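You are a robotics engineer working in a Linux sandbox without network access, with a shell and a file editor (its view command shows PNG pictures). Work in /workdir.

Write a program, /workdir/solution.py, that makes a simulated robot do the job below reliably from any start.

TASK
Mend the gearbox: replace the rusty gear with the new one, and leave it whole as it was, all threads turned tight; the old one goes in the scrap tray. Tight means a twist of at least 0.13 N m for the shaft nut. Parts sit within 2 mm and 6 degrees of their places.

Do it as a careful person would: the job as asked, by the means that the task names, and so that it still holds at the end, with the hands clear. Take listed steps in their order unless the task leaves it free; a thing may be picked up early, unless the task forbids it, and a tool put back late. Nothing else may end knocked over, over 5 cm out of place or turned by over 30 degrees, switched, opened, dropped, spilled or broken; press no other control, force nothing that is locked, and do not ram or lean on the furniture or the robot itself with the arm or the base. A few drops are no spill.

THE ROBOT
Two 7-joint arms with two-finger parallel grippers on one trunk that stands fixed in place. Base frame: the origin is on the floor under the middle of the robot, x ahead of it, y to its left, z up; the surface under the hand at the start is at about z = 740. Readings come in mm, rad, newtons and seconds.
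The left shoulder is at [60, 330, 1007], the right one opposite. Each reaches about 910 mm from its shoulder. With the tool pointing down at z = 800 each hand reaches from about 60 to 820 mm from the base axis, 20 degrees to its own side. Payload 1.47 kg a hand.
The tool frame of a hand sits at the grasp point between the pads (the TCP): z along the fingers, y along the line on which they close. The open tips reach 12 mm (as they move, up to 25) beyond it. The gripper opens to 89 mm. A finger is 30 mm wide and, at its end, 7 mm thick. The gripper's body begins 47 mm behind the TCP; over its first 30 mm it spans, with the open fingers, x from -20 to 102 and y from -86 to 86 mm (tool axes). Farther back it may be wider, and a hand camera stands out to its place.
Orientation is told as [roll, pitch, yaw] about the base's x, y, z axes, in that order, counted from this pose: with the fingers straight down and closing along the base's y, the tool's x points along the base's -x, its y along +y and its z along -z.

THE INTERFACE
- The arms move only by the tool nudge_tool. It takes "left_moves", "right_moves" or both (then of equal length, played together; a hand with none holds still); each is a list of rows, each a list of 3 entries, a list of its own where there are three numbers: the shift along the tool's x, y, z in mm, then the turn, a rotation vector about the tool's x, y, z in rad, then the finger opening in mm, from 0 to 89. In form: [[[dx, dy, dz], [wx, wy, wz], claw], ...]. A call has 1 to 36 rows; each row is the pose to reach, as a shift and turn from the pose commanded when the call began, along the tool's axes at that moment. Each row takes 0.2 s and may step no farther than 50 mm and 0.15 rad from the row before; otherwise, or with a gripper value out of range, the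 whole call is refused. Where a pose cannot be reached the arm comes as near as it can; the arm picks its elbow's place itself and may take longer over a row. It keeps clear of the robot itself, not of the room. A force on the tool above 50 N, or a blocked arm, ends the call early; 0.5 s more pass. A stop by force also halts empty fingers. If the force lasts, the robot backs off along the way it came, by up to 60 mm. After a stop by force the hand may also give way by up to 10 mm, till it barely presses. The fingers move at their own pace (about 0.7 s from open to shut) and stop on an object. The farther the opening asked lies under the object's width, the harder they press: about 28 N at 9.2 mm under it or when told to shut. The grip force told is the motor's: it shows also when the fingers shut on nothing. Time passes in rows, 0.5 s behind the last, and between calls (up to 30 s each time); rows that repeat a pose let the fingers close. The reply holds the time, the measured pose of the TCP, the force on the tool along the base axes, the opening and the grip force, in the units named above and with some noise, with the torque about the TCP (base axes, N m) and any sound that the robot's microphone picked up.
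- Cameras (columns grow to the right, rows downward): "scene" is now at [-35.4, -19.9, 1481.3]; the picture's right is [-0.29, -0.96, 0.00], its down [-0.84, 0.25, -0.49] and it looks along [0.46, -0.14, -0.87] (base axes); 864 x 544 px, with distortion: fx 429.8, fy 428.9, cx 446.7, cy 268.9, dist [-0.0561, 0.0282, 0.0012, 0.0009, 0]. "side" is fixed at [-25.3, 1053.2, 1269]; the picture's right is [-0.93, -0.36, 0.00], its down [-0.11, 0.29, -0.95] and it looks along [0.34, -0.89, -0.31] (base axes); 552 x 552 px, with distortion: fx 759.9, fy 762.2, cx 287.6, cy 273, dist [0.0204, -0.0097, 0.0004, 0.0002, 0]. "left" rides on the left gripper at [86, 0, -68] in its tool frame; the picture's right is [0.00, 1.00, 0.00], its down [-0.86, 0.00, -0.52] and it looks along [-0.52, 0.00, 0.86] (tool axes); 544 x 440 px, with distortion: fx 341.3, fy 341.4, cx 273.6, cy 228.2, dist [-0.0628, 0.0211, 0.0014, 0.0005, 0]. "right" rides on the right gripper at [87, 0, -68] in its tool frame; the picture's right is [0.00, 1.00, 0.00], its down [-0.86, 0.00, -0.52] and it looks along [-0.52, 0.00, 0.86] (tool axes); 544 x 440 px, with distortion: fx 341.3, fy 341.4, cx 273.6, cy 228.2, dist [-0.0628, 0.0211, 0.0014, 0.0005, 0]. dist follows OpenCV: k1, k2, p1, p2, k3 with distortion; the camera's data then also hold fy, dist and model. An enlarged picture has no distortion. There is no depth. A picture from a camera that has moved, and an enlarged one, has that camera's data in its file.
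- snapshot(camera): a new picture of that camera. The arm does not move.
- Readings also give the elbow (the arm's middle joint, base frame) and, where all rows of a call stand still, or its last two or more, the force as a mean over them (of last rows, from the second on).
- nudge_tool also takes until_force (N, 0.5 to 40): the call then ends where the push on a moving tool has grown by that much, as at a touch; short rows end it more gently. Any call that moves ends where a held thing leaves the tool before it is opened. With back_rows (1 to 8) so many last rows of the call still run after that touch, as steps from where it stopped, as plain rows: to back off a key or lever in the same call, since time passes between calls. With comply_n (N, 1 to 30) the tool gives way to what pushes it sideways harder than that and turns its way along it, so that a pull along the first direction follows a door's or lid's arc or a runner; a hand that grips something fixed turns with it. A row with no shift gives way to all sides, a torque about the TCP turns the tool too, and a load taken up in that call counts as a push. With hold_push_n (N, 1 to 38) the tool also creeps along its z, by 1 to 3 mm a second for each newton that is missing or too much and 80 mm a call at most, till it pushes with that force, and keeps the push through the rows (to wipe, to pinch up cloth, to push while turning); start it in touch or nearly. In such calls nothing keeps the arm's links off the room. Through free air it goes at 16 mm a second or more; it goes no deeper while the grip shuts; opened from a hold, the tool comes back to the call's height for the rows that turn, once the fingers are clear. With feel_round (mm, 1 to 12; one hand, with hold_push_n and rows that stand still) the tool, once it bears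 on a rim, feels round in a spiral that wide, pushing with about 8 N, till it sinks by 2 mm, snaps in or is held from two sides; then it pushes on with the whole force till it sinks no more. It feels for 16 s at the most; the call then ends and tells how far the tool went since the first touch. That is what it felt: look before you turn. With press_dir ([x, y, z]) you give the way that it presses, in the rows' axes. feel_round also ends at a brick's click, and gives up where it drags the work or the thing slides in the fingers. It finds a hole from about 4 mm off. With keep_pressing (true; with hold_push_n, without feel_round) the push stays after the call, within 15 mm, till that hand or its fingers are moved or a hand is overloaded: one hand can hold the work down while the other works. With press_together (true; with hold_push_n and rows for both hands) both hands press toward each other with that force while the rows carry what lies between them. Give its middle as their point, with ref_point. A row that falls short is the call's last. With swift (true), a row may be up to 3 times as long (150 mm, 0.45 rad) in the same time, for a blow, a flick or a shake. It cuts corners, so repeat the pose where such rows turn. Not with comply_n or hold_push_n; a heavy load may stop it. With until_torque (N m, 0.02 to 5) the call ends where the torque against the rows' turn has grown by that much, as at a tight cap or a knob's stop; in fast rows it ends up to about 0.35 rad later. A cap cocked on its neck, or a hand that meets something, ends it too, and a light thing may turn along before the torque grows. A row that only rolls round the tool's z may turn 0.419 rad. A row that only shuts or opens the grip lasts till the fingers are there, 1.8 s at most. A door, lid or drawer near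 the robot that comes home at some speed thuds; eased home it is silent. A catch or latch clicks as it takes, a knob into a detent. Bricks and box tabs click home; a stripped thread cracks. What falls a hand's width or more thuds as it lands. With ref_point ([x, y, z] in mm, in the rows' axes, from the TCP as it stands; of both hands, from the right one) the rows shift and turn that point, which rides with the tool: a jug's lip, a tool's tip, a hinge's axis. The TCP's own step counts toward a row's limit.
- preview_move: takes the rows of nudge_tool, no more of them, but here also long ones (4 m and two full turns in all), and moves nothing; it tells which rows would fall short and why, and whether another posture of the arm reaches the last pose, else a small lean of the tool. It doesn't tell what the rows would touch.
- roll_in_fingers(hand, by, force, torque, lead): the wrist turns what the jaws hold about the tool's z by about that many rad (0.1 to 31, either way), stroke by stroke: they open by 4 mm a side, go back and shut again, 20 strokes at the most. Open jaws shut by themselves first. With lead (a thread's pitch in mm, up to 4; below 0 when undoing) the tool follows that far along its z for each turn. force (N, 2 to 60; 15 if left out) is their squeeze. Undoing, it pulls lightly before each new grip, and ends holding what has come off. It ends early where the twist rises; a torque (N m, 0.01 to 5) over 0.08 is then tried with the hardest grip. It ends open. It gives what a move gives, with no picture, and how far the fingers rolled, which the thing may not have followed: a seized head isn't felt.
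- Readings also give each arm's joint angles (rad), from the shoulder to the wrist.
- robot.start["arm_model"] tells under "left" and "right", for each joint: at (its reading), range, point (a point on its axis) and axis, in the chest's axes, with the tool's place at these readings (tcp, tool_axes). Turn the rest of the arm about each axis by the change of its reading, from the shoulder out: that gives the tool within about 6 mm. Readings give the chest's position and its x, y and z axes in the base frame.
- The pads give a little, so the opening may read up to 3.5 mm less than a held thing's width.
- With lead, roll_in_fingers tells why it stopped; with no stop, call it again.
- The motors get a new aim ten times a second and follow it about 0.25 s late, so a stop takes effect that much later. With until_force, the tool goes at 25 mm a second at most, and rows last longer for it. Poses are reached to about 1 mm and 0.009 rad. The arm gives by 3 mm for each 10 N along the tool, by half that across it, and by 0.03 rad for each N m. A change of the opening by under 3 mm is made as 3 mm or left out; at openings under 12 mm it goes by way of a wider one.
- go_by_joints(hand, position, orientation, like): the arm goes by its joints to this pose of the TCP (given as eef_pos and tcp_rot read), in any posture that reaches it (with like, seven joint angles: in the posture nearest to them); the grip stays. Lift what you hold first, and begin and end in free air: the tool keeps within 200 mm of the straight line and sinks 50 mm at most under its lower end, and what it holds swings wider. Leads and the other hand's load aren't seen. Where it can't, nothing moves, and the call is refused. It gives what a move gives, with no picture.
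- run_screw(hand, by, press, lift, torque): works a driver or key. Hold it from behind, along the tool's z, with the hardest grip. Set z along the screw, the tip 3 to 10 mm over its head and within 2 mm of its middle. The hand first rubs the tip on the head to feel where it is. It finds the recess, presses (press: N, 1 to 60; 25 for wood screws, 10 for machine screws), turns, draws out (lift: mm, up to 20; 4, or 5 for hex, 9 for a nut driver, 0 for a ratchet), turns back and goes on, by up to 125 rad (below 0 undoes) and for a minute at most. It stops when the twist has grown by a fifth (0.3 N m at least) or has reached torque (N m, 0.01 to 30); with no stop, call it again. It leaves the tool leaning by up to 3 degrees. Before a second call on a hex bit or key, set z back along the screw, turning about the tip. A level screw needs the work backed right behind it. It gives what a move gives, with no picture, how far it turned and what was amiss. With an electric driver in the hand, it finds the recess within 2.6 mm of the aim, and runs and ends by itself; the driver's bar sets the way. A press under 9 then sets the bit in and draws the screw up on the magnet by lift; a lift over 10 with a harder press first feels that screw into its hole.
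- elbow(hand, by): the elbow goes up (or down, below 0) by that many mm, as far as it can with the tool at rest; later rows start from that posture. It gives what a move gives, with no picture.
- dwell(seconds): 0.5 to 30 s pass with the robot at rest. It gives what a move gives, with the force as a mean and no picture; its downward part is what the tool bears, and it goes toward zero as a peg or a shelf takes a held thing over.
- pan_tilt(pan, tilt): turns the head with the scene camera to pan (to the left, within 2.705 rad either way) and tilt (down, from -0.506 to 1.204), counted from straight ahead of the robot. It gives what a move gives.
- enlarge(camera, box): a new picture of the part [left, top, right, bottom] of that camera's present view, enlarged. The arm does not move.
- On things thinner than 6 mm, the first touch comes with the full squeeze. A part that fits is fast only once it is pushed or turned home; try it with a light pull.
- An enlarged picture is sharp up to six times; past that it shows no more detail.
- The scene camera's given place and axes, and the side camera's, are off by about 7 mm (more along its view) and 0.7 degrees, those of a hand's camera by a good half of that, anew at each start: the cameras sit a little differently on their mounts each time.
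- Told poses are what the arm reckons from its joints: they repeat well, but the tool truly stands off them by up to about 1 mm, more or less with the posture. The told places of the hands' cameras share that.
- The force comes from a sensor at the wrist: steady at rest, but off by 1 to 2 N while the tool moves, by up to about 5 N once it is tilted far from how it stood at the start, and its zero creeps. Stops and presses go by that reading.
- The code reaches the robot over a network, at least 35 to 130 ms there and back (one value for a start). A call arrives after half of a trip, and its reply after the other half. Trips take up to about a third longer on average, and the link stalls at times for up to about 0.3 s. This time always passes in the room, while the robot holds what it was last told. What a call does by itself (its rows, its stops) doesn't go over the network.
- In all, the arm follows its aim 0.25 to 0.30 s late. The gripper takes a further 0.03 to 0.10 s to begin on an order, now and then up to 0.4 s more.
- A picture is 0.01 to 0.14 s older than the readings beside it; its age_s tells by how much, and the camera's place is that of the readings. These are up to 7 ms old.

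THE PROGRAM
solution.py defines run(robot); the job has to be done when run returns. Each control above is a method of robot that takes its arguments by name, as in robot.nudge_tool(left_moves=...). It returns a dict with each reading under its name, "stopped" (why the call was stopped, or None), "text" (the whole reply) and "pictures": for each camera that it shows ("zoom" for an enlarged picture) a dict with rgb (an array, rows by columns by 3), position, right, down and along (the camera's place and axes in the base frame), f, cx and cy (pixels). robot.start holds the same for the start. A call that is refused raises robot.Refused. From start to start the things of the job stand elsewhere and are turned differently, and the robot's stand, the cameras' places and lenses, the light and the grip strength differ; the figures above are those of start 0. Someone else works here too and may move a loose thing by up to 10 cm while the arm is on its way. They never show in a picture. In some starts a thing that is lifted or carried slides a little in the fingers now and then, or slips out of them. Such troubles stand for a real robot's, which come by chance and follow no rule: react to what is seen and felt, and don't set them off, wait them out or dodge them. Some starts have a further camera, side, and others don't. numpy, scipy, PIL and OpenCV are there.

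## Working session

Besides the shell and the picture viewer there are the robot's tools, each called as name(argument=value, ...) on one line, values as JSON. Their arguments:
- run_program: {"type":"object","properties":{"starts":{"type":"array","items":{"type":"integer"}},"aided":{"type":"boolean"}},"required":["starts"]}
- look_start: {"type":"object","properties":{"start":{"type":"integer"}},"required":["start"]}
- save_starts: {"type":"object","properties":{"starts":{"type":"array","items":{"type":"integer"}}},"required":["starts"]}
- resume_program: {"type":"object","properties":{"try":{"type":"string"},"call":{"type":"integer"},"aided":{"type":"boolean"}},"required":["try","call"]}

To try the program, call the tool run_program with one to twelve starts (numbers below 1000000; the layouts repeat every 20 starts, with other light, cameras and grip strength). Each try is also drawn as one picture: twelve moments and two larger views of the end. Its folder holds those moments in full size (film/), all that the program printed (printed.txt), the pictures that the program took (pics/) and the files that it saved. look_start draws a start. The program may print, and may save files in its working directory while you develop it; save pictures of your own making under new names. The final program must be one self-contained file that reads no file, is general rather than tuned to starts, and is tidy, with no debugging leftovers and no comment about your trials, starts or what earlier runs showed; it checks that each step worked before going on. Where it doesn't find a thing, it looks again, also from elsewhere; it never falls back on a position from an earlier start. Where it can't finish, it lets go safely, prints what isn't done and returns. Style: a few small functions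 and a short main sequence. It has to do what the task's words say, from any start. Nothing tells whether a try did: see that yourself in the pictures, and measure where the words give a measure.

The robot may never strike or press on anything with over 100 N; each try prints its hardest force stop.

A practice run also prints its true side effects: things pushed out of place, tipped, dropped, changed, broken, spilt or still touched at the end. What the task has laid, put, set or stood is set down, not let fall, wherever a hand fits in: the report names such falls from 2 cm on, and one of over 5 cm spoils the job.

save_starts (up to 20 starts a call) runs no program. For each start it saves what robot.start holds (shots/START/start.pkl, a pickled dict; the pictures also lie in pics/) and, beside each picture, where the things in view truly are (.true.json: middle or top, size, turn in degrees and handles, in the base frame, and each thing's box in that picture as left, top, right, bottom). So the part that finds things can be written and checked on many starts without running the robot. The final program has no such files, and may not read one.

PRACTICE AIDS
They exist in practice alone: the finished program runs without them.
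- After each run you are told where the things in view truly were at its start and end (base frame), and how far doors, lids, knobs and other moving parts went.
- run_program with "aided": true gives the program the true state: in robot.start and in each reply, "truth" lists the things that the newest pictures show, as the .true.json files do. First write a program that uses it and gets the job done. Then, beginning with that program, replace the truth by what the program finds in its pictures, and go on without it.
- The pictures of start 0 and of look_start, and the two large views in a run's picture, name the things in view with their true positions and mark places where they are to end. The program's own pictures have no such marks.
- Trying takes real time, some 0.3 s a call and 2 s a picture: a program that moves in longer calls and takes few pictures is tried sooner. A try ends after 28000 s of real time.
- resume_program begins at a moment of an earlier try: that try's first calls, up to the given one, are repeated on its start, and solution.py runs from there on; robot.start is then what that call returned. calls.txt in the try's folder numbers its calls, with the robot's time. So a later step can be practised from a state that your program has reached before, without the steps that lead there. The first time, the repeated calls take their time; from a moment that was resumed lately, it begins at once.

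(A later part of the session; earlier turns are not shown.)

```bash
cd /workdir; cat > lib_motion.py <<'EOF'
import math, pickle
import numpy as np
import cv2
from scipy.spatial.transform import Rotation as Rot

DOWN = np.diag([-1.0, 1.0, -1.0])

def tool_frame(roll=0.0, pitch=0.0, yaw=0.0):
    return Rot.from_euler("xyz", [roll, pitch, yaw]).as_matrix() @ DOWN

class Arm:
    def __init__(self, robot, side):
        self.robot, self.side = robot, side
        self.last = robot.start
        self.pos = self.read("eef_pos")
        self.rot = tool_frame(*self.read("tcp_rot"))
        self.claw = float(min(89, self.read("opening")))
    def read(self, name):
        return np.array(self.last[f"{self.side}_{name}"], float)
    def rows(self, poses):
        out = []
        for p, R, c in poses:
            out.append([(self.rot.T @ (p - self.pos)).tolist(), Rot.from_matrix(self.rot.T @ R).as_rotvec().tolist(), float(c)])
        return out
    def play(self, poses, **kw):
        self.last = self.robot.nudge_tool(**{f"{self.side}_moves": self.rows(poses)}, **kw)
        self.pos, self.rot, self.claw = poses[-1]
        return self.last
    def line(self, pos=None, rot=None, claw=None, step=40.0, turn=0.14):
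        pos = self.pos if pos is None else np.array(pos, float)
        rot = self.rot if rot is None else rot
        claw = self.claw if claw is None else claw
        w = Rot.from_matrix(self.rot.T @ rot).as_rotvec()
        n = max(1, math.ceil(np.linalg.norm(pos - self.pos) / step), math.ceil(np.linalg.norm(w) / turn))
        return [(self.pos + (pos - self.pos) * k / n, self.rot @ Rot.from_rotvec(w * k / n).as_matrix(), claw) for k in range(1, n + 1)]
    def move(self, pos=None, rot=None, claw=None, step=40.0, turn=0.14, hold=0, **kw):
        poses = self.line(pos, rot, claw, step, turn)
        poses += [poses[-1]] * hold
        for i in range(0, len(poses), 36):
            r = self.play(poses[i:i + 36], **kw)
            if r["stopped"]: break
        return r

def project(pic, P):
    d = np.asarray(P, float) - pic["position"]
    z = d @ pic["along"]
    x, y = d @ pic["right"] / z, d @ pic["down"] / z
    k1, k2, p1, p2, k3 = pic.get("dist", np.zeros(5))
    r2 = x * x + y * y
    g = 1 + r2 * (k1 + r2 * (k2 + r2 * k3))
    u = x * g + 2 * p1 * x * y + p2 * (r2 + 2 * x * x)
    v = y * g + p1 * (r2 + 2 * y * y) + 2 * p2 * x * y
    return np.stack([pic["cx"] + pic["f"] * u, pic["cy"] + pic.get("fy", pic["f"]) * v], -1)

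def truth(r, name):
    for t in r["truth"] if isinstance(r["truth"], list) else r["truth"]["things"]:
        if t["name"] == name and "centre" in t: return t
EOF
cat lib_motion.py > solution.py; cat >> solution.py <<'EOF'

def zoom(robot, cam, P, half):
    r = robot.snapshot(camera=cam)
    pic = r["pictures"][cam]
    u, v = project(pic, P)
    s = half * pic["f"] / ((np.array(P) - pic["position"]) @ pic["along"])
    z = robot.enlarge(camera=cam, box=[int(u - s), int(v - s), int(u + s), int(v + s)])
    print(z["text"]); print({k: (v if k != 'rgb' else v.shape) for k, v in z["pictures"]["zoom"].items()}, list(z['pictures']))
    return z

def run(robot):
    print(robot.start["truth"])
    L, R = Arm(robot, "left"), Arm(robot, "right")
    nut = np.array(truth(robot.start, "shaft nut")["centre"])
    new = np.array(truth(robot.start, "new gear")["centre"])
    r = L.move(new + [20, 0, 70], tool_frame())
    print(r["text"], list(r), list(r["pictures"]))
    zoom(robot, "left", new, 35)
    R.move(nut + [-20, -150, 250], tool_frame())
    zoom(robot, "scene", nut + [270, 30, 30], 220)
    R.move(nut + [50, 10, 70], tool_frame())
    zoom(robot, "right", nut + [0, 20, -20], 60)
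    R.move(nut + [0, 10, 50], tool_frame(0, -0.5, 0))
    R.move(nut + [-60, 10, 0], tool_frame(0, -0.6, 0))
    zoom(robot, "right", nut + [0, 20, -40], 65)
    R.move(nut + [0, 0, 80], tool_frame(0, 0, 0))
    R.move(nut + [0, -30, 50], tool_frame(0, 0, 1.2))
    zoom(robot, "right", nut + [0, 10, -30], 65)
EOF
```

```text
(no output)
```

run_program(starts=[4], aided=true)

```text
start 4: the program crashed; ended at 7 s after 9 calls; force stops 0; side effects: none; picture: runs/002_start4/film.png
truly, at the start (base frame, mm): new gear middle [430.0, 295.0, 767.0], turned -90.0 degrees; blue-ringed gear middle [465.0, -81.0, 799.0], turned -90.0 degrees; yellow-ringed gear middle [465.0, -81.0, 812.0], turned -90.0 degrees; red-ringed gear middle [465.0, -81.0, 825.0], turned -90.0 degrees; bridge plate middle [465.0, -60.0, 836.0], turned -90.0 degrees; shaft nut middle [465.0, -81.0, 848.0], turned -90.0 degrees; rusty gear middle [465.0, -81.0, 786.0], turned -90.0 degrees; scrap tray top [377.0, -370.0, 744.0], turned -93.0 degrees; gearbox case middle [465.0, -60.0, 796.0], turned -90.0 degrees; spare gear board middle [390.0, 215.0, 753.0], turned -90.0 degrees; scrap tray middle [377.0, -370.0, 757.0], turned -93.0 degrees
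truly, at the end (base frame, mm): new gear middle [430.0, 295.0, 767.0], turned -90.0 degrees; blue-ringed gear middle [465.0, -81.0, 799.0], turned -90.0 degrees; yellow-ringed gear middle [465.0, -81.0, 812.0], turned -90.0 degrees; red-ringed gear middle [465.0, -81.0, 825.0], turned -90.0 degrees; bridge plate middle [465.0, -60.0, 836.0], turned -90.0 degrees; shaft nut middle [465.0, -81.0, 848.0], turned -90.0 degrees; rusty gear middle [465.0, -81.0, 786.0], turned -90.0 degrees; scrap tray top [377.0, -370.0, 744.0], turned -93.0 degrees; spare gear board middle [390.0, 215.0, 753.0], turned -90.0 degrees; gearbox case middle [465.0, -60.0, 796.0], turned -90.0 degrees; yellow wiping cloth middle [594.0, 241.0, 756.0], its own corners [[554.0, 280.0, 741.0], [640.0, 248.0, 741.0], [536.0, 184.0, 767.0], [487.0, 280.0, 740.0]], 32% lying open; white wiping cloth middle [578.0, 471.0, 763.0], its own corners [[592.0, 380.0, 741.0], [604.0, 465.0, 741.0], [585.0, 555.0, 741.0], [575.0, 398.0, 749.0]], 18% lying open; gearbox leaflet middle [749.0, -33.0, 873.0], turned -89.0 degrees; red wiping cloth middle [774.0, 241.0, 761.0], its own corners [[857.0, 312.0, 741.0], [756.0, 270.0, 741.0], [696.0, 215.0, 741.0], [820.0, 252.0, 744.0]], 19% lying open; scrap tray middle [377.0, -370.0, 757.0], turned -93.0 degrees; cloth tote middle [700.0, -435.0, 786.0], turned -90.0 degrees
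t_ft_torque: [0.09, 0.04, 0.0]
left_opening: 88.9
left_grasp_force: 0.1
left_joint angles: [0.663, -0.051, -0.574, 2.506, -0.042, 0.679, -3.018]
left_elbow: [101.1, 334.1, 1302.0]
right_eef_pos: [354.1, -167.6, 1116.5]
right_tcp_rot: [0.0, 0.0, 0.0]
right_wrist_force: [-0.1, -0.3, -0.1]
right_ft_torque: [0.04, -0.02, 0.0]
right_opening: 88.9
right_grasp_force: 0.0
right_joint angles: [1.065, -0.517, -0.398, 2.049, -0.194, 1.576, -2.429]
right_elbow: [28.1, -430.0, 1286.0]
left joints allow a turn about the tool's z of: [0.0, -6.109]
chest position: [-0.1, -0.1, 1007.0]
chest axes: [[1.0, 0.0, 0.0], [0.0, 1.0, 0.0], [0.0, 0.0, 1.0]]
head pan, tilt: [-0.026, 1.021] ['stopped', 'text', 'time', 'left_eef_pos', 'left_tcp_rot', 'left_wrist_force', 'left_ft_torque', 'left_opening', 'left_grasp_force', 'left_joint angles', 'left_elbow', 'right_eef_pos', 'right_tcp_rot', 'right_wrist_force', 'right_ft_torque', 'right_opening', 'right_grasp_force', 'right_joint angles', 'right_elbow', "left joints allow a turn about the tool's z of", 'chest position', 'chest axes', 'head pan, tilt', 'truth', 'pictures'] []
2.77 times; it has an f, cx and cy of its own
{'position': array([363.2, 294.1, 904.1]), 'right': array([-3.e-04,  1.e+00,  1.e-04]), 'down': array([8.561e-01, 3.000e-04, 5.168e-01]), 'along': array([ 5.168e-01,  2.000e-04, -8.561e-01]), 'f': 945.6, 'cx': 266.7, 'cy': 308.7, 'age_s': 0.042, 'rgb': (442, 544, 3)} ['zoom']
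2.62 times; it has an f, cx and cy of its own
{'position': array([ -29.4,   -1.9, 1484.4]), 'right': array([-0.0254, -0.9997,  0.    ]), 'down': array([-0.8523,  0.0216, -0.5226]), 'along': array([ 0.5224, -0.0132, -0.8526]), 'f': 1102.5, 'cx': 396.8, 'cy': 680.0, 'age_s': 0.042, 'rgb': (544, 864, 3)} ['zoom']
Traceback (most recent call last):
  File "solution.py", line 79, in run
    zoom(robot, "right", nut + [0, 20, -20], 60)
    ~~~~^^^^^^^^^^^^^^^^^^^^^^^^^^^^^^^^^^^^^^^^
  File "solution.py", line 64, in zoom
    z = robot.enlarge(camera=cam, box=[int(u - s), int(v - s), int(u + s), int(v + s)])
Refused: -19 is not a number from 0 to 440
```

```bash
cd /workdir; ls -R runs/002_start4; cat runs/002_start4/calls.txt; head -c 1500 runs/002_start4/printed.txt
```

```text
runs/002_start4:
calls.txt
film
film.png
pics
printed.txt
solution.py

runs/002_start4/film:
00_0s.png
01_0s.png
02_0s.png
03_5s.png
04_5s.png
05_5s.png
06_5s.png
07_5s.png
08_5s.png
09_7s.png
10_7s.png
11_7s.png

runs/002_start4/pics:
000_left.json
000_left.png
000_right.json
000_right.png
000_scene.json
000_scene.png
000_side.json
000_side.png
002_left.json
002_left.png
003_zoom.json
003_zoom.png
005_scene.json
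005_scene.png
006_zoom.json
006_zoom.png
008_right.json
008_right.png
1 3.4 s nudge_tool
2 3.4 s snapshot
3 3.5 s enlarge
4 4.7 s nudge_tool
5 4.7 s snapshot
6 4.8 s enlarge
7 6.7 s nudge_tool
8 6.8 s snapshot
[{'name': 'new gear', 'centre': [430.0, 295.0, 767.0], 'size': [43.0, 43.0, 13.0], 'yaw': -90.0, 'tilt': 0, 'foot_top_z': [760.0, 774.0]}, {'name': 'blue-ringed gear', 'centre': [465.0, -81.0, 799.0], 'size': [48.0, 48.0, 13.0], 'yaw': -90.0, 'tilt': 0, 'foot_top_z': [793.0, 806.0]}, {'name': 'yellow-ringed gear', 'centre': [465.0, -81.0, 812.0], 'size': [53.0, 53.0, 13.0], 'yaw': -90.0, 'tilt': 0, 'foot_top_z': [806.0, 819.0]}, {'name': 'red-ringed gear', 'centre': [465.0, -81.0, 825.0], 'size': [58.0, 58.0, 13.0], 'yaw': -90.0, 'tilt': 0, 'foot_top_z': [819.0, 832.0]}, {'name': 'bridge plate', 'centre': [465.0, -60.0, 836.0], 'size': [72.0, 26.0, 9.0], 'yaw': -90.0, 'tilt': 0, 'foot_top_z': [832.0, 841.0]}, {'name': 'shaft nut', 'centre': [465.0, -81.0, 848.0], 'size': [23.0, 23.0, 15.0], 'yaw': -90.0, 'tilt': 0, 'foot_top_z': [841.0, 856.0]}, {'name': 'rusty gear', 'centre': [465.0, -81.0, 786.0], 'size': [43.0, 43.0, 13.0], 'yaw': -90.0, 'tilt': 0, 'foot_top_z': [780.0, 793.0]}, {'name': 'scrap tray', 'top': [377.0, -370.0, 744.0], 'size': [150.0, 120.0], 'yaw': -93.0}, {'name': 'gearbox case', 'centre': [465.0, -60.0, 796.0], 'size': [200.0, 150.0, 113.0], 'yaw': -90.0, 'tilt': 0, 'foot_top_z': [740.0, 853.0]}, {'name': 'spare gear board', 'centre': [390.0, 215.0, 753.0], 'size': [280.0, 200.0, 25.0], 'yaw': -90.0, 'tilt': 0, 'foot_top_z': [740.0, 766.0]}, {'name': 'scrap tray', 'centre': [377.0, -370.0, 757.0], 'size': [160.0, 130.0, 35.0], 'yaw': -93.0, 'tilt': 0, 'foo
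```

View /workdir/runs/002_start4/pics/006_zoom.png

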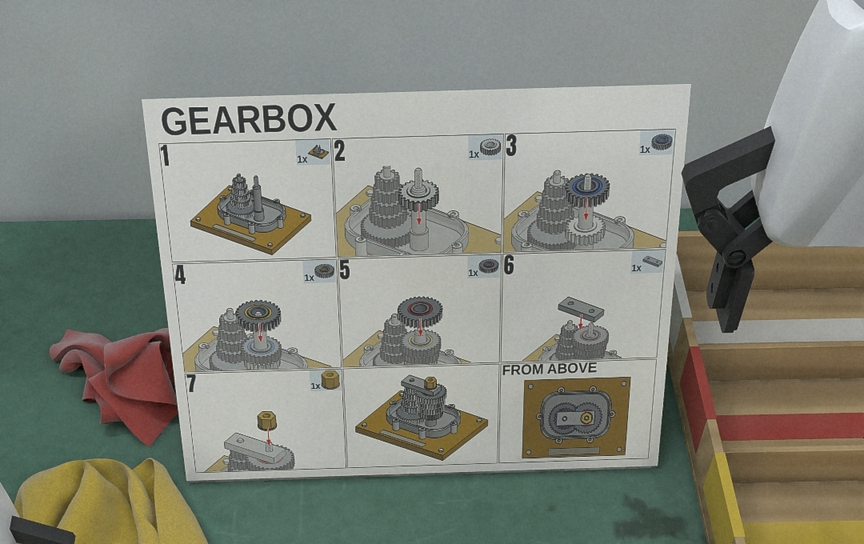

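```bash
cd /workdir; cat > montage.py <<'EOF'
import sys,cv2,numpy as np,os
def montage(out,files,cols=3,scale=1.0):
    ims=[cv2.imread(f) if isinstance(f,str) else f for f in files]
    h=max(i.shape[0] for i in ims); w=max(i.shape[1] for i in ims)
    rows=(len(ims)+cols-1)//cols
    M=np.zeros((rows*h,cols*w,3),np.uint8)
    for k,(i,f) in enumerate(zip(ims,files)):
        i=i.copy()
        if isinstance(f,str): cv2.putText(i,os.path.basename(f)[:-4],(5,16),0,0.5,(0,255,255),1)
        M[k//cols*h:k//cols*h+i.shape[0],k%cols*w:k%cols*w+i.shape[1]]=i
    if scale!=1: M=cv2.resize(M,None,fx=scale,fy=scale,interpolation=cv2.INTER_AREA)
    cv2.imwrite(out,M)
if __name__=="__main__":
    montage(sys.argv[1],sys.argv[4:],int(sys.argv[2]),float(sys.argv[3]))
EOF
python3 montage.py mine/m.png 3 1 runs/002_start4/pics/00{2_left,3_zoom,8_right}.png
```

```text
(no output)
```

View /workdir/mine/m.png

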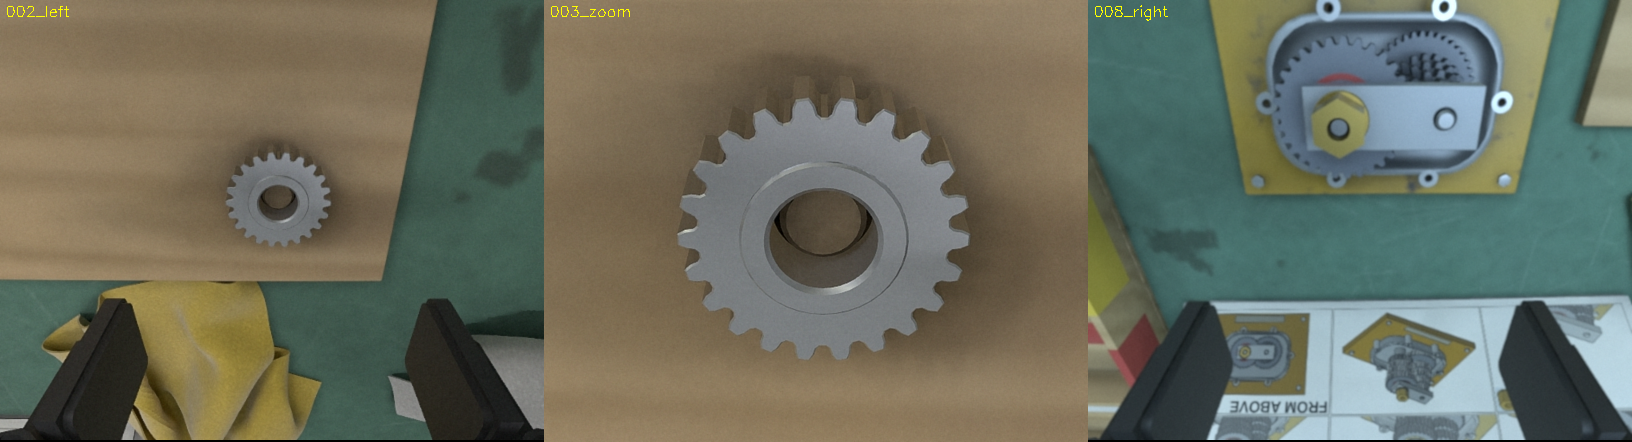

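```bash
cd /workdir; cat >> lib_motion.py <<'EOF'

def zoom(robot, arm, P, half):
    """enlarged picture around P, from the arm's pose"""
    p0 = robot.start["pictures"].get(arm.side) or CAM0[arm.side]
    if arm.side not in CAMS:
        R0 = tool_frame(*robot.start[arm.side + "_tcp_rot"]); t0 = np.array(robot.start[arm.side + "_eef_pos"])
        CAMS[arm.side] = dict(p0, position=R0.T @ (p0["position"] - t0), **{k: R0.T @ p0[k] for k in ("right", "down", "along")})
    c = CAMS[arm.side]
    pic = dict(c, position=arm.pos + arm.rot @ c["position"], **{k: arm.rot @ c[k] for k in ("right", "down", "along")})
    u, v = project(pic, P)
    s = half * pic["f"] / ((np.array(P) - pic["position"]) @ pic["along"])
    box = [int(np.clip(x, 0, m)) for x, m in zip([u - s, v - s, u + s, v + s], [544, 440, 544, 440])]
    return robot.enlarge(camera=arm.side, box=box)["pictures"]["zoom"]
CAMS = {}
EOF
cat lib_motion.py > solution.py; cat >> solution.py <<'EOF'

def run(robot):
    L, R = Arm(robot, "left"), Arm(robot, "right")
    nut = np.array(truth(robot.start, "shaft nut")["centre"])
    new = np.array(truth(robot.start, "new gear")["centre"])
    r = L.move(new + [-20, 60, 120], tool_frame(0,0,-1.2))
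    print(r["text"])
    r = L.move(new + [-20, 50, 90], tool_frame(0,-0.5,-1.2))
    zoom(robot, L, new, 35)
    R.move(nut + [50, 20, 70], tool_frame())
    zoom(robot, R, nut + [0, 20, -20], 45)
    R.move(nut + [0, 20, 70], tool_frame(0, -0.5, 0))
    r=R.move(nut + [-60, 20, 10], tool_frame(0, -0.6, 0))
    zoom(robot, R, nut + [0, 20, -40], 50)
    r=R.move(nut + [-70, 20, 10], tool_frame(0, -0.9, 0))
    zoom(robot, R, nut + [0, 20, -40], 50)
    print(r["text"])
    R.move(nut + [-70, 20, 80], tool_frame(0, -0.9, 0))
    R.move(nut + [0, 0, 80], tool_frame(0, 0, 0))
    r=R.move(nut + [0, -50, 50], tool_frame(0, 0, 1.57))
    print(r["text"])
    zoom(robot, R, nut + [0, 10, -30], 55)
    r=R.move(nut + [0, -70, 10], tool_frame(0, -0.7, 1.57))
    zoom(robot, R, nut + [0, 0, -40], 55)
EOF
```

```text
(no output)
```

run_program(starts=[4], aided=true)

```text
start 4: the program ran to its end; ended at 19 s after 16 calls; force stops 0; side effects: none; picture: runs/003_start4/film.png
truly, at the start (base frame, mm): new gear middle [430.0, 295.0, 767.0], turned -90.0 degrees; blue-ringed gear middle [465.0, -81.0, 799.0], turned -90.0 degrees; yellow-ringed gear middle [465.0, -81.0, 812.0], turned -90.0 degrees; red-ringed gear middle [465.0, -81.0, 825.0], turned -90.0 degrees; bridge plate middle [465.0, -60.0, 836.0], turned -90.0 degrees; shaft nut middle [465.0, -81.0, 848.0], turned -90.0 degrees; rusty gear middle [465.0, -81.0, 786.0], turned -90.0 degrees; scrap tray top [377.0, -370.0, 744.0], turned -93.0 degrees; gearbox case middle [465.0, -60.0, 796.0], turned -90.0 degrees; spare gear board middle [390.0, 215.0, 753.0], turned -90.0 degrees; scrap tray middle [377.0, -370.0, 757.0], turned -93.0 degrees
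truly, at the end (base frame, mm): new gear middle [430.0, 295.0, 767.0], turned -90.0 degrees; blue-ringed gear middle [465.0, -81.0, 799.0], turned -90.0 degrees; yellow-ringed gear middle [465.0, -81.0, 812.0], turned -90.0 degrees; red-ringed gear middle [465.0, -81.0, 825.0], turned -90.0 degrees; bridge plate middle [465.0, -60.0, 836.0], turned -90.0 degrees; shaft nut middle [465.0, -81.0, 848.0], turned -90.0 degrees; rusty gear middle [465.0, -81.0, 786.0], turned -90.0 degrees; scrap tray top [377.0, -370.0, 744.0], turned -93.0 degrees; gearbox case middle [465.0, -60.0, 796.0], turned -90.0 degrees; spare gear board middle [390.0, 215.0, 753.0], turned -90.0 degrees; yellow wiping cloth middle [594.0, 241.0, 756.0], its own corners [[554.0, 280.0, 741.0], [640.0, 248.0, 741.0], [536.0, 184.0, 767.0], [487.0, 280.0, 740.0]], 32% lying open; white wiping cloth middle [578.0, 471.0, 763.0], its own corners [[592.0, 380.0, 741.0], [604.0, 465.0, 741.0], [585.0, 555.0, 741.0], [575.0, 398.0, 749.0]], 18% lying open; gearbox leaflet middle [749.0, -33.0, 873.0], turned -89.0 degrees; scrap tray middle [377.0, -370.0, 757.0], turned -93.0 degrees; red wiping cloth middle [774.0, 241.0, 761.0], its own corners [[857.0, 312.0, 741.0], [756.0, 270.0, 741.0], [696.0, 215.0, 741.0], [820.0, 252.0, 744.0]], 19% lying open; cloth tote middle [700.0, -435.0, 786.0], turned -90.0 degrees
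: 0.0
left_joint angles: [1.979, -2.012, -0.871, 2.384, -1.384, 2.367, -3.058]
left_elbow: [207.9, 570.0, 911.9]
left hand out of reach, approached as far as the arm can: row 8 (row 8: joint 2, 7 at its end (1 is at the shoulder); short by 3.0 mm and 0.017 rad)
right_eef_pos: [354.0, -167.6, 1116.5]
right_tcp_rot: [0.0, 0.0, 0.0]
right_wrist_force: [0.1, -0.2, -0.3]
right_ft_torque: [0.03, 0.01, 0.0]
right_opening: 88.9
right_grasp_force: 0.0
right_joint angles: [1.065, -0.517, -0.398, 2.049, -0.194, 1.576, -2.429]
right_elbow: [28.1, -430.0, 1286.0]
left joints allow a turn about the tool's z of: [0.0, -6.283]
chest position: [-0.1, -0.1, 1007.0]
chest axes: [[1.0, 0.0, 0.0], [0.0, 1.0, 0.0], [0.0, 0.0, 1.0]]
head pan, tilt: [-0.026, 1.021]
time: 10.6
left_eef_pos: [405.3, 323.5, 917.7]
left_tcp_rot: [-0.005, -0.002, -1.054]
left_wrist_force: [0.3, 0.1, -0.3]
left_ft_torque: [-0.02, 0.04, 0.01]
left_opening: 88.9
left_grasp_force: 0.1
left_joint angles: [1.977, -2.018, -0.873, 2.388, -1.384, 2.36, -3.058]
left_elbow: [207.1, 570.0, 911.2]
right_eef_pos: [394.9, -61.2, 857.7]
right_tcp_rot: [0.0, -0.902, 0.0]
right_wrist_force: [0.4, -0.4, -0.1]
right_ft_torque: [0.03, 0.02, 0.04]
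right_opening: 88.9
right_grasp_force: 0.0
right_joint angles: [1.173, -0.073, -0.279, 2.649, -1.716, 0.684, -0.744]
right_elbow: [84.1, -309.1, 1303.1]
right joints allow a turn about the tool's z of: [3.665, -2.269]
chest position: [-0.1, -0.2, 1007.0]
chest axes: [[1.0, 0.0, 0.0], [0.0, 1.0, 0.0001], [0.0, -0.0001, 1.0]]
head pan, tilt: [-0.026, 1.021]
time: 18.4
left_eef_pos: [405.3, 323.7, 917.7]
left_tcp_rot: [-0.003, -0.002, -1.054]
left_wrist_force: [0.4, -0.4, 0.0]
left_ft_torque: [0.06, 0.07, 0.0]
left_opening: 88.9
left_grasp_force: 0.1
left_joint angles: [1.976, -2.018, -0.873, 2.388, -1.384, 2.36, -3.058]
left_elbow: [207.1, 570.0, 911.2]
right_eef_pos: [465.5, -123.0, 903.1]
right_tcp_rot: [-0.002, -0.003, 1.304]
right_wrist_force: [0.1, 0.0, 0.0]
right_ft_torque: [0.0, 0.02, 0.0]
right_opening: 88.9
right_grasp_force: 0.0
right_joint angles: [-0.621, 1.833, 2.11, 2.073, -1.559, 2.161, -3.063]
right_elbow: [322.1, -462.0, 957.1]
right hand out of reach, approached as far as the arm can: row 11 (row 11: joint 7 at its end (1 is at the shoulder); short by 5.0 mm and 0.14 rad)
right joints allow a turn about the tool's z of: [6.109, 0.0]
chest position: [-0.1, -0.1, 1007.0]
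chest axes: [[1.0, 0.0, 0.0], [0.0, 1.0, 0.0], [0.0, 0.0, 1.0]]
head pan, tilt: [-0.026, 1.021]
```

```bash
cd /workdir; python3 montage.py mine/m.png 3 1 runs/003_start4/pics/*zoom.png
```

```text
(no output)
```

View /workdir/mine/m.png

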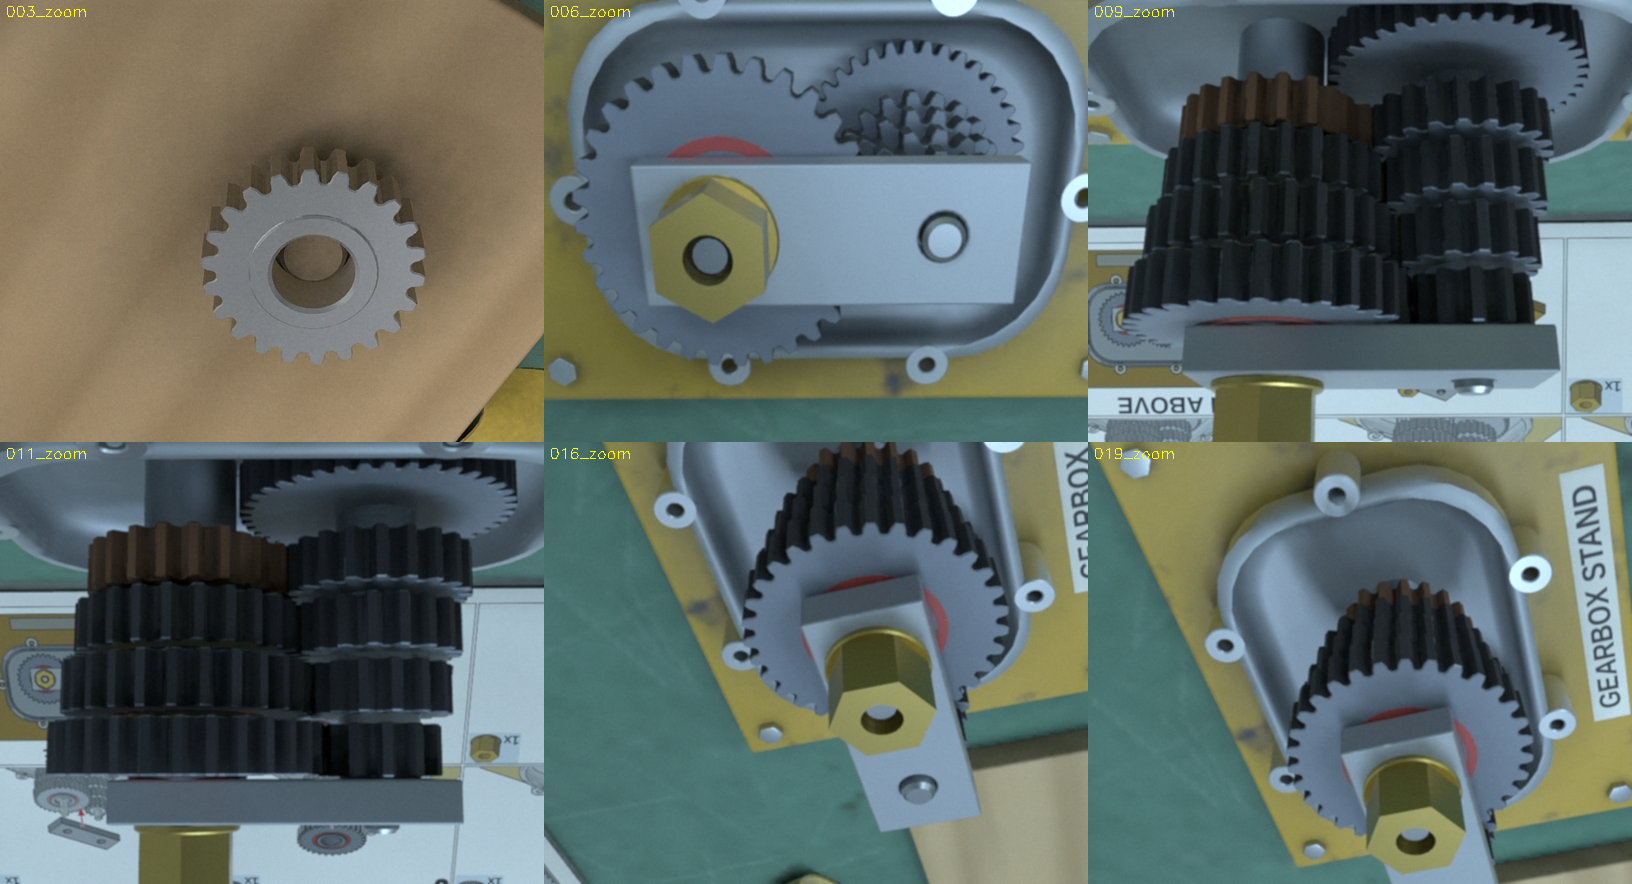

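```bash
cd /workdir; cat >> lib_motion.py <<'EOF'

def brief(r, side="right", tag=""):
    extra = [l for l in r["text"].split("\n") if not l.startswith(("time", "left_", "right_", "chest", "head pan"))]
    print(tag, "t", r["time"], *[f"{k}={r[side + '_' + n]}" for k, n in zip("p r F T o g".split(), ["eef_pos", "tcp_rot", "wrist_force", "ft_torque", "opening", "grasp_force"])], r["stopped"], extra)

def sync(arm, r):
    arm.last = r
    arm.pos = arm.read("eef_pos"); arm.rot = tool_frame(*arm.read("tcp_rot"))

def tr(robot, *names):
    r = robot.snapshot(camera="right")
    for n in names:
        t = truth(r, n)
        print("   truth", n, t and (t["centre"], t["yaw"], t["tilt"]))
    return r
EOF
cat lib_motion.py > solution.py; cat >> solution.py <<'EOF'

def run(robot):
    L, R = Arm(robot, "left"), Arm(robot, "right")
    nut = np.array(truth(robot.start, "shaft nut")["centre"])
    L.move([350, 400, 1100], tool_frame(0,0,0.8))
    Y = tool_frame(0, 0, -math.radians(120))
    brief(R.move(nut + [0, 0, 80], Y, claw=36))
    brief(R.move(nut + [0, 0, 21], Y, step=15))
    zoom(robot, R, nut, 35)
    brief(R.move(claw=12, hold=3))
    zoom(robot, R, nut, 35)
    r = robot.roll_in_fingers(hand="right", by=-6.28, lead=-1.25, force=25)
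    brief(r); sync(R, r)
    tr(robot, "shaft nut")
    r = robot.roll_in_fingers(hand="right", by=-12.56, lead=-1.25)
    brief(r); sync(R, r)
    tr(robot, "shaft nut")
EOF
```

```text
(no output)
```

run_program(starts=[4], aided=true)

```text
start 4: the program ran to its end; ended at 105 s after 10 calls; force stops 0; side effects: none; picture: runs/004_start4/film.png
truly, at the start (base frame, mm): new gear middle [430.0, 295.0, 767.0], turned -90.0 degrees; blue-ringed gear middle [465.0, -81.0, 799.0], turned -90.0 degrees; yellow-ringed gear middle [465.0, -81.0, 812.0], turned -90.0 degrees; red-ringed gear middle [465.0, -81.0, 825.0], turned -90.0 degrees; bridge plate middle [465.0, -60.0, 836.0], turned -90.0 degrees; shaft nut middle [465.0, -81.0, 848.0], turned -90.0 degrees; rusty gear middle [465.0, -81.0, 786.0], turned -90.0 degrees; scrap tray top [377.0, -370.0, 744.0], turned -93.0 degrees; gearbox case middle [465.0, -60.0, 796.0], turned -90.0 degrees; spare gear board middle [390.0, 215.0, 753.0], turned -90.0 degrees; scrap tray middle [377.0, -370.0, 757.0], turned -93.0 degrees
truly, at the end (base frame, mm): new gear middle [430.0, 295.0, 767.0], turned -90.0 degrees; blue-ringed gear middle [465.0, -81.0, 799.0], turned -90.0 degrees; yellow-ringed gear middle [465.0, -81.0, 812.0], turned -90.0 degrees; red-ringed gear middle [465.0, -81.0, 825.0], turned -90.0 degrees; bridge plate middle [465.0, -60.0, 836.0], turned -90.0 degrees; shaft nut middle [465.0, -81.0, 852.0], turned -91.0 degrees; rusty gear middle [465.0, -81.0, 787.0], turned -90.0 degrees; scrap tray top [377.0, -370.0, 744.0], turned -93.0 degrees; gearbox case middle [465.0, -60.0, 796.0], turned -90.0 degrees; gearbox leaflet middle [749.0, -33.0,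 873.0], turned -89.0 degrees; scrap tray middle [377.0, -370.0, 757.0], turned -93.0 degrees; spare gear board middle [390.0, 215.0, 753.0], turned -90.0 degrees; yellow wiping cloth middle [594.0, 241.0, 756.0], its own corners [[554.0, 280.0, 741.0], [640.0, 248.0, 741.0], [536.0, 184.0, 767.0], [487.0, 280.0, 740.0]], 32% lying open; white wiping cloth middle [578.0, 471.0, 763.0], its own corners [[592.0, 380.0, 741.0], [604.0, 465.0, 741.0], [585.0, 555.0, 741.0], [575.0, 398.0, 749.0]], 18% lying open; cloth tote middle [700.0, -435.0, 786.0], turned -90.0 degrees
 t 5.9 p=[465.8, -81.0, 928.2] r=[-0.002, 0.002, -2.098] F=[-0.3, 0.4, 0.5] T=[-0.02, -0.05, -0.01] o=35.6 g=0.0 None ["right joints allow a turn about the tool's z of: [3.491, -2.443]"]
 t 7.3 p=[465.0, -80.8, 868.5] r=[-0.002, 0.0, -2.094] F=[0.2, 0.1, 0.1] T=[-0.01, 0.02, 0.0] o=35.6 g=0.0 None ["right joints allow a turn about the tool's z of: [3.665, -2.443]"]
 t 9.1 p=[465.4, -81.1, 868.7] r=[0.0, 0.0, -2.096] F=[0.3, -0.2, 0.0] T=[0.03, 0.03, 0.0] o=18.7 g=24.1 None ["right joints allow a turn about the tool's z of: [3.665, -2.443]"]
 t 44.5 p=[465.3, -81.1, 870.3] r=[-0.005, -0.002, -2.1] F=[-0.1, 0.2, 0.4] T=[-0.03, -0.03, -0.01] o=29.2 g=0.0 None ['fingers rolled: -6.283', 'strokes: 4']
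   truth shaft nut ([465.0, -81.0, 850.0], -90.0, 0)
 t 105.2 p=[465.5, -81.0, 872.3] r=[-0.007, -0.007, -2.107] F=[0.4, 0.5, 0.4] T=[-0.08, 0.05, -0.01] o=29.2 g=0.0 None ['fingers rolled: -12.566', 'strokes: 6']
   truth shaft nut ([465.0, -81.0, 852.0], -91.0, 0)
```

```bash
cd /workdir; d=$(ls -d runs/* | tail -1); cat $d/printed.txt; python3 montage.py mine/m.png 2 1 $(ls $d/pics/*.png | grep -v 000_)
```

```text
 t 5.9 p=[465.8, -81.0, 928.2] r=[-0.002, 0.002, -2.098] F=[-0.3, 0.4, 0.5] T=[-0.02, -0.05, -0.01] o=35.6 g=0.0 None ["right joints allow a turn about the tool's z of: [3.491, -2.443]"]
 t 7.3 p=[465.0, -80.8, 868.5] r=[-0.002, 0.0, -2.094] F=[0.2, 0.1, 0.1] T=[-0.01, 0.02, 0.0] o=35.6 g=0.0 None ["right joints allow a turn about the tool's z of: [3.665, -2.443]"]
 t 9.1 p=[465.4, -81.1, 868.7] r=[0.0, 0.0, -2.096] F=[0.3, -0.2, 0.0] T=[0.03, 0.03, 0.0] o=18.7 g=24.1 None ["right joints allow a turn about the tool's z of: [3.665, -2.443]"]
 t 44.5 p=[465.3, -81.1, 870.3] r=[-0.005, -0.002, -2.1] F=[-0.1, 0.2, 0.4] T=[-0.03, -0.03, -0.01] o=29.2 g=0.0 None ['fingers rolled: -6.283', 'strokes: 4']
   truth shaft nut ([465.0, -81.0, 850.0], -90.0, 0)
 t 105.2 p=[465.5, -81.0, 872.3] r=[-0.007, -0.007, -2.107] F=[0.4, 0.5, 0.4] T=[-0.08, 0.05, -0.01] o=29.2 g=0.0 None ['fingers rolled: -12.566', 'strokes: 6']
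   truth shaft nut ([465.0, -81.0, 852.0], -91.0, 0)
```

View /workdir/mine/m.png

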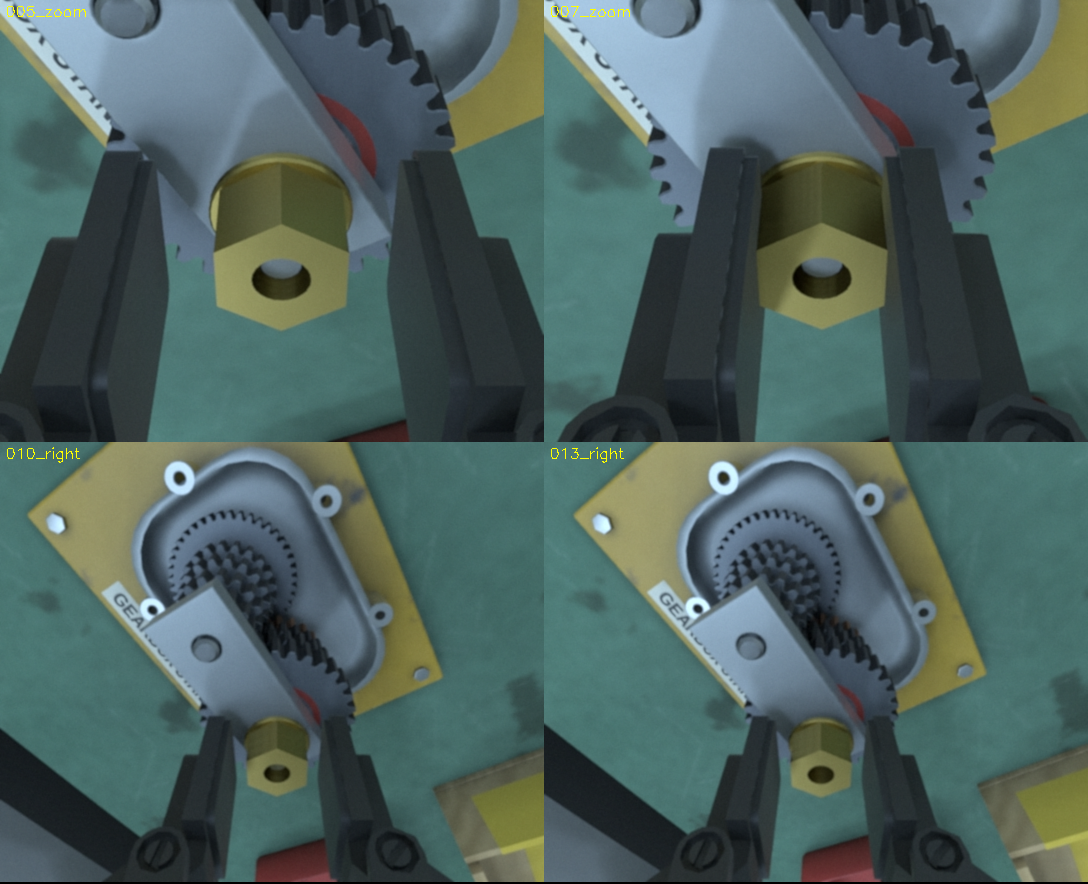

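```bash
cd /workdir; cat lib_motion.py > solution.py; cat >> solution.py <<'EOF'

def run(robot):
    L, R = Arm(robot, "left"), Arm(robot, "right")
    r = robot.roll_in_fingers(hand="right", by=-25.13, lead=-1.25)
    brief(r); sync(R, r)
    print([k for k in r])
    tr(robot, "shaft nut")
    if r["right_grasp_force"] < 2:
        r = robot.roll_in_fingers(hand="right", by=-25.13, lead=-1.25)
        brief(r); sync(R, r)
        tr(robot, "shaft nut")
EOF
```

```text
(no output)
```

resume_program(try="004_start4", call=10, aided=true)

```text
start 4: the program ran to its end; ended at 197 s after 4 calls; force stops 0; side effects: gb nut is still touched; picture: runs/005_start4/film.png
truly, at the start (base frame, mm): new gear middle [430.0, 295.0, 767.0], turned -90.0 degrees; blue-ringed gear middle [465.0, -81.0, 799.0], turned -90.0 degrees; yellow-ringed gear middle [465.0, -81.0, 812.0], turned -90.0 degrees; red-ringed gear middle [465.0, -81.0, 825.0], turned -90.0 degrees; bridge plate middle [465.0, -60.0, 836.0], turned -90.0 degrees; shaft nut middle [465.0, -81.0, 848.0], turned -90.0 degrees; rusty gear middle [465.0, -81.0, 786.0], turned -90.0 degrees; scrap tray top [377.0, -370.0, 744.0], turned -93.0 degrees; gearbox case middle [465.0, -60.0, 796.0], turned -90.0 degrees; spare gear board middle [390.0, 215.0, 753.0], turned -90.0 degrees; scrap tray middle [377.0, -370.0, 757.0], turned -93.0 degrees
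truly, at the end (base frame, mm): new gear middle [430.0, 295.0, 767.0], turned -90.0 degrees; blue-ringed gear middle [465.0, -81.0, 799.0], turned -90.0 degrees; yellow-ringed gear middle [465.0, -81.0, 812.0], turned -90.0 degrees; red-ringed gear middle [465.0, -81.0, 825.0], turned -90.0 degrees; bridge plate middle [465.0, -60.0, 836.0], turned -90.0 degrees; shaft nut middle [465.0, -81.0, 861.0], turned 40.0 degrees; rusty gear middle [465.0, -81.0, 787.0], turned -90.0 degrees; scrap tray top [377.0, -370.0, 744.0], turned -93.0 degrees; gearbox case middle [465.0, -60.0, 796.0], turned -90.0 degrees; gearbox leaflet middle [749.0, -33.0, 873.0], turned -89.0 degrees; scrap tray middle [377.0, -370.0, 757.0], turned -93.0 degrees; spare gear board middle [390.0, 215.0, 753.0], turned -90.0 degrees; yellow wiping cloth middle [594.0, 241.0, 756.0], its own corners [[554.0, 280.0, 741.0], [640.0, 248.0, 741.0], [536.0, 184.0, 767.0], [487.0, 280.0, 740.0]], 32% lying open; white wiping cloth middle [578.0, 471.0, 763.0], its own corners [[592.0, 380.0, 741.0], [604.0, 465.0, 741.0], [585.0, 555.0, 741.0], [575.0, 398.0, 749.0]], 18% lying open; cloth tote middle [700.0, -435.0, 786.0], turned -90.0 degrees
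 t 167.9 p=[465.8, -81.0, 875.0] r=[-0.009, 0.007, 0.171] F=[0.0, 0.6, 0.4] T=[-0.11, -0.01, 0.0] o=29.2 g=0.1 None ['fingers rolled: -14.835', 'strokes: 6']
['stopped', 'text', 'time', 'left_eef_pos', 'left_tcp_rot', 'left_wrist_force', 'left_mean force', 'left_ft_torque', 'left_opening', 'left_grasp_force', 'left_joint angles', 'left_elbow', 'right_eef_pos', 'right_tcp_rot', 'right_wrist_force', 'right_mean force', 'right_ft_torque', 'right_opening', 'right_grasp_force', 'right_joint angles', 'right_elbow', 'chest position', 'chest axes', 'head pan, tilt', 'fingers rolled', 'strokes', 'truth', 'pictures']
   truth shaft nut ([465.0, -81.0, 855.0], 40.0, 0)
 t 197.0 p=[465.5, -80.5, 881.6] r=[-0.012, 0.003, 0.17] F=[0.2, 0.8, -0.4] T=[-0.12, 0.02, 0.0] o=18.7 g=23.5 it has come off its thread and is still held ['fingers rolled: -6.283', 'strokes: 3', 'stopped: it has come off its thread and is still held']
   truth shaft nut ([465.0, -81.0, 861.0], 40.0, 1)
```

```bash
cd /workdir; ls -l --time-style=full-iso runs/*/calls.txt runs/*/solution.py runs/00[345]*/pics/*.png | awk '{print $7,$9}'; cat runs/005_start4/calls.txt
```

```text
00:00:00.000000000 runs/002_start4/calls.txt
09:16:38.652047603 runs/002_start4/solution.py
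00:00:00.000000000 runs/003_start4/calls.txt
00:00:00.000000000 runs/003_start4/pics/000_left.png
00:00:00.000000000 runs/003_start4/pics/000_right.png
00:00:00.000000000 runs/003_start4/pics/000_scene.png
00:00:00.000000000 runs/003_start4/pics/000_side.png
00:00:00.000000000 runs/003_start4/pics/003_zoom.png
00:00:00.000000000 runs/003_start4/pics/006_zoom.png
00:00:00.000000000 runs/003_start4/pics/009_zoom.png
00:00:00.000000000 runs/003_start4/pics/011_zoom.png
00:00:00.000000000 runs/003_start4/pics/016_zoom.png
00:00:00.000000000 runs/003_start4/pics/019_zoom.png
09:18:43.325469899 runs/003_start4/solution.py
00:00:00.000000000 runs/004_start4/calls.txt
00:00:00.000000000 runs/004_start4/pics/000_left.png
00:00:00.000000000 runs/004_start4/pics/000_right.png
00:00:00.000000000 runs/004_start4/pics/000_scene.png
00:00:00.000000000 runs/004_start4/pics/000_side.png
00:00:00.000000000 runs/004_start4/pics/005_zoom.png
00:00:00.000000000 runs/004_start4/pics/007_zoom.png
00:00:00.000000000 runs/004_start4/pics/010_right.png
00:00:00.000000000 runs/004_start4/pics/013_right.png
09:21:24.560651883 runs/004_start4/solution.py
00:00:00.000000000 runs/005_start4/calls.txt
00:00:00.000000000 runs/005_start4/pics/014_right.png
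00:00:00.000000000 runs/005_start4/pics/017_right.png
00:00:00.000000000 runs/005_start4/pics/020_right.png
09:28:26.895806335 runs/005_start4/solution.py
1 2.4 s nudge_tool
2 5.9 s nudge_tool
3 7.3 s nudge_tool
4 7.4 s enlarge
5 9.1 s nudge_tool
6 9.2 s enlarge
7 44.5 s roll_in_fingers
8 44.5 s snapshot
9 105.2 s roll_in_fingers
10 105.2 s snapshot
11 167.9 s roll_in_fingers
12 168.0 s snapshot
13 197.0 s roll_in_fingers
14 197.0 s snapshot
```

```bash
cd /workdir; cat > dev.py <<'EOF'
import json,glob,pickle
def start(s): return pickle.load(open(f'/workdir/shots/{s}/start.pkl','rb'))
def true0(s):
    T={}
    for f in glob.glob(f'/workdir/shots/{s}/pics/*.true.json'):
        for t in json.load(open(f))['things']:
            if 'centre' in t: T[t['name']]=t
    return T
EOF
python3 -c "
from lib_motion import *
from dev import *
from montage import montage
ims=[]
for s in [0,5,7,9,15,17]:
    d=start(s); g=true0(s)['gearbox case']['centre']
    X,Y=np.meshgrid(g[0]+np.arange(350,-350,-2.),g[1]+np.arange(550,-550,-2.),indexing='ij')
    uv=project(d['pictures']['scene'],np.stack([X,Y,X*0+740],-1)).astype(np.float32)
    im=cv2.remap(d['pictures']['scene']['rgb'][:,:,::-1],uv,None,cv2.INTER_LINEAR)
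    for k in range(25,350,50): im[k,::4]=255
    for k in range(25,550,50): im[::4,k]=255
    ims.append(im)
montage('mine/m.png',ims,3)
for s in range(20):
    d=start(s); p=d['pictures']['right']; R=tool_frame(*d['right_tcp_rot'])
    print(s,p['rgb'].shape,p['f'],p['cx'],p['cy'],(R.T@(p['position']-d['right_eef_pos'])).round(1),(R.T@p['along']).round(3),(R.T@p['right']).round(3),d['pictures']['scene']['rgb'].shape,d['pictures']['scene']['f'],d['right_joint angles'])
"
```

```text
Traceback (most recent call last):
  File "<string>", line 7, in <module>
    d=start(s); g=true0(s)['gearbox case']['centre']
                  ~~~~~~~~^^^^^^^^^^^^^^^^
KeyError: 'gearbox case'
```

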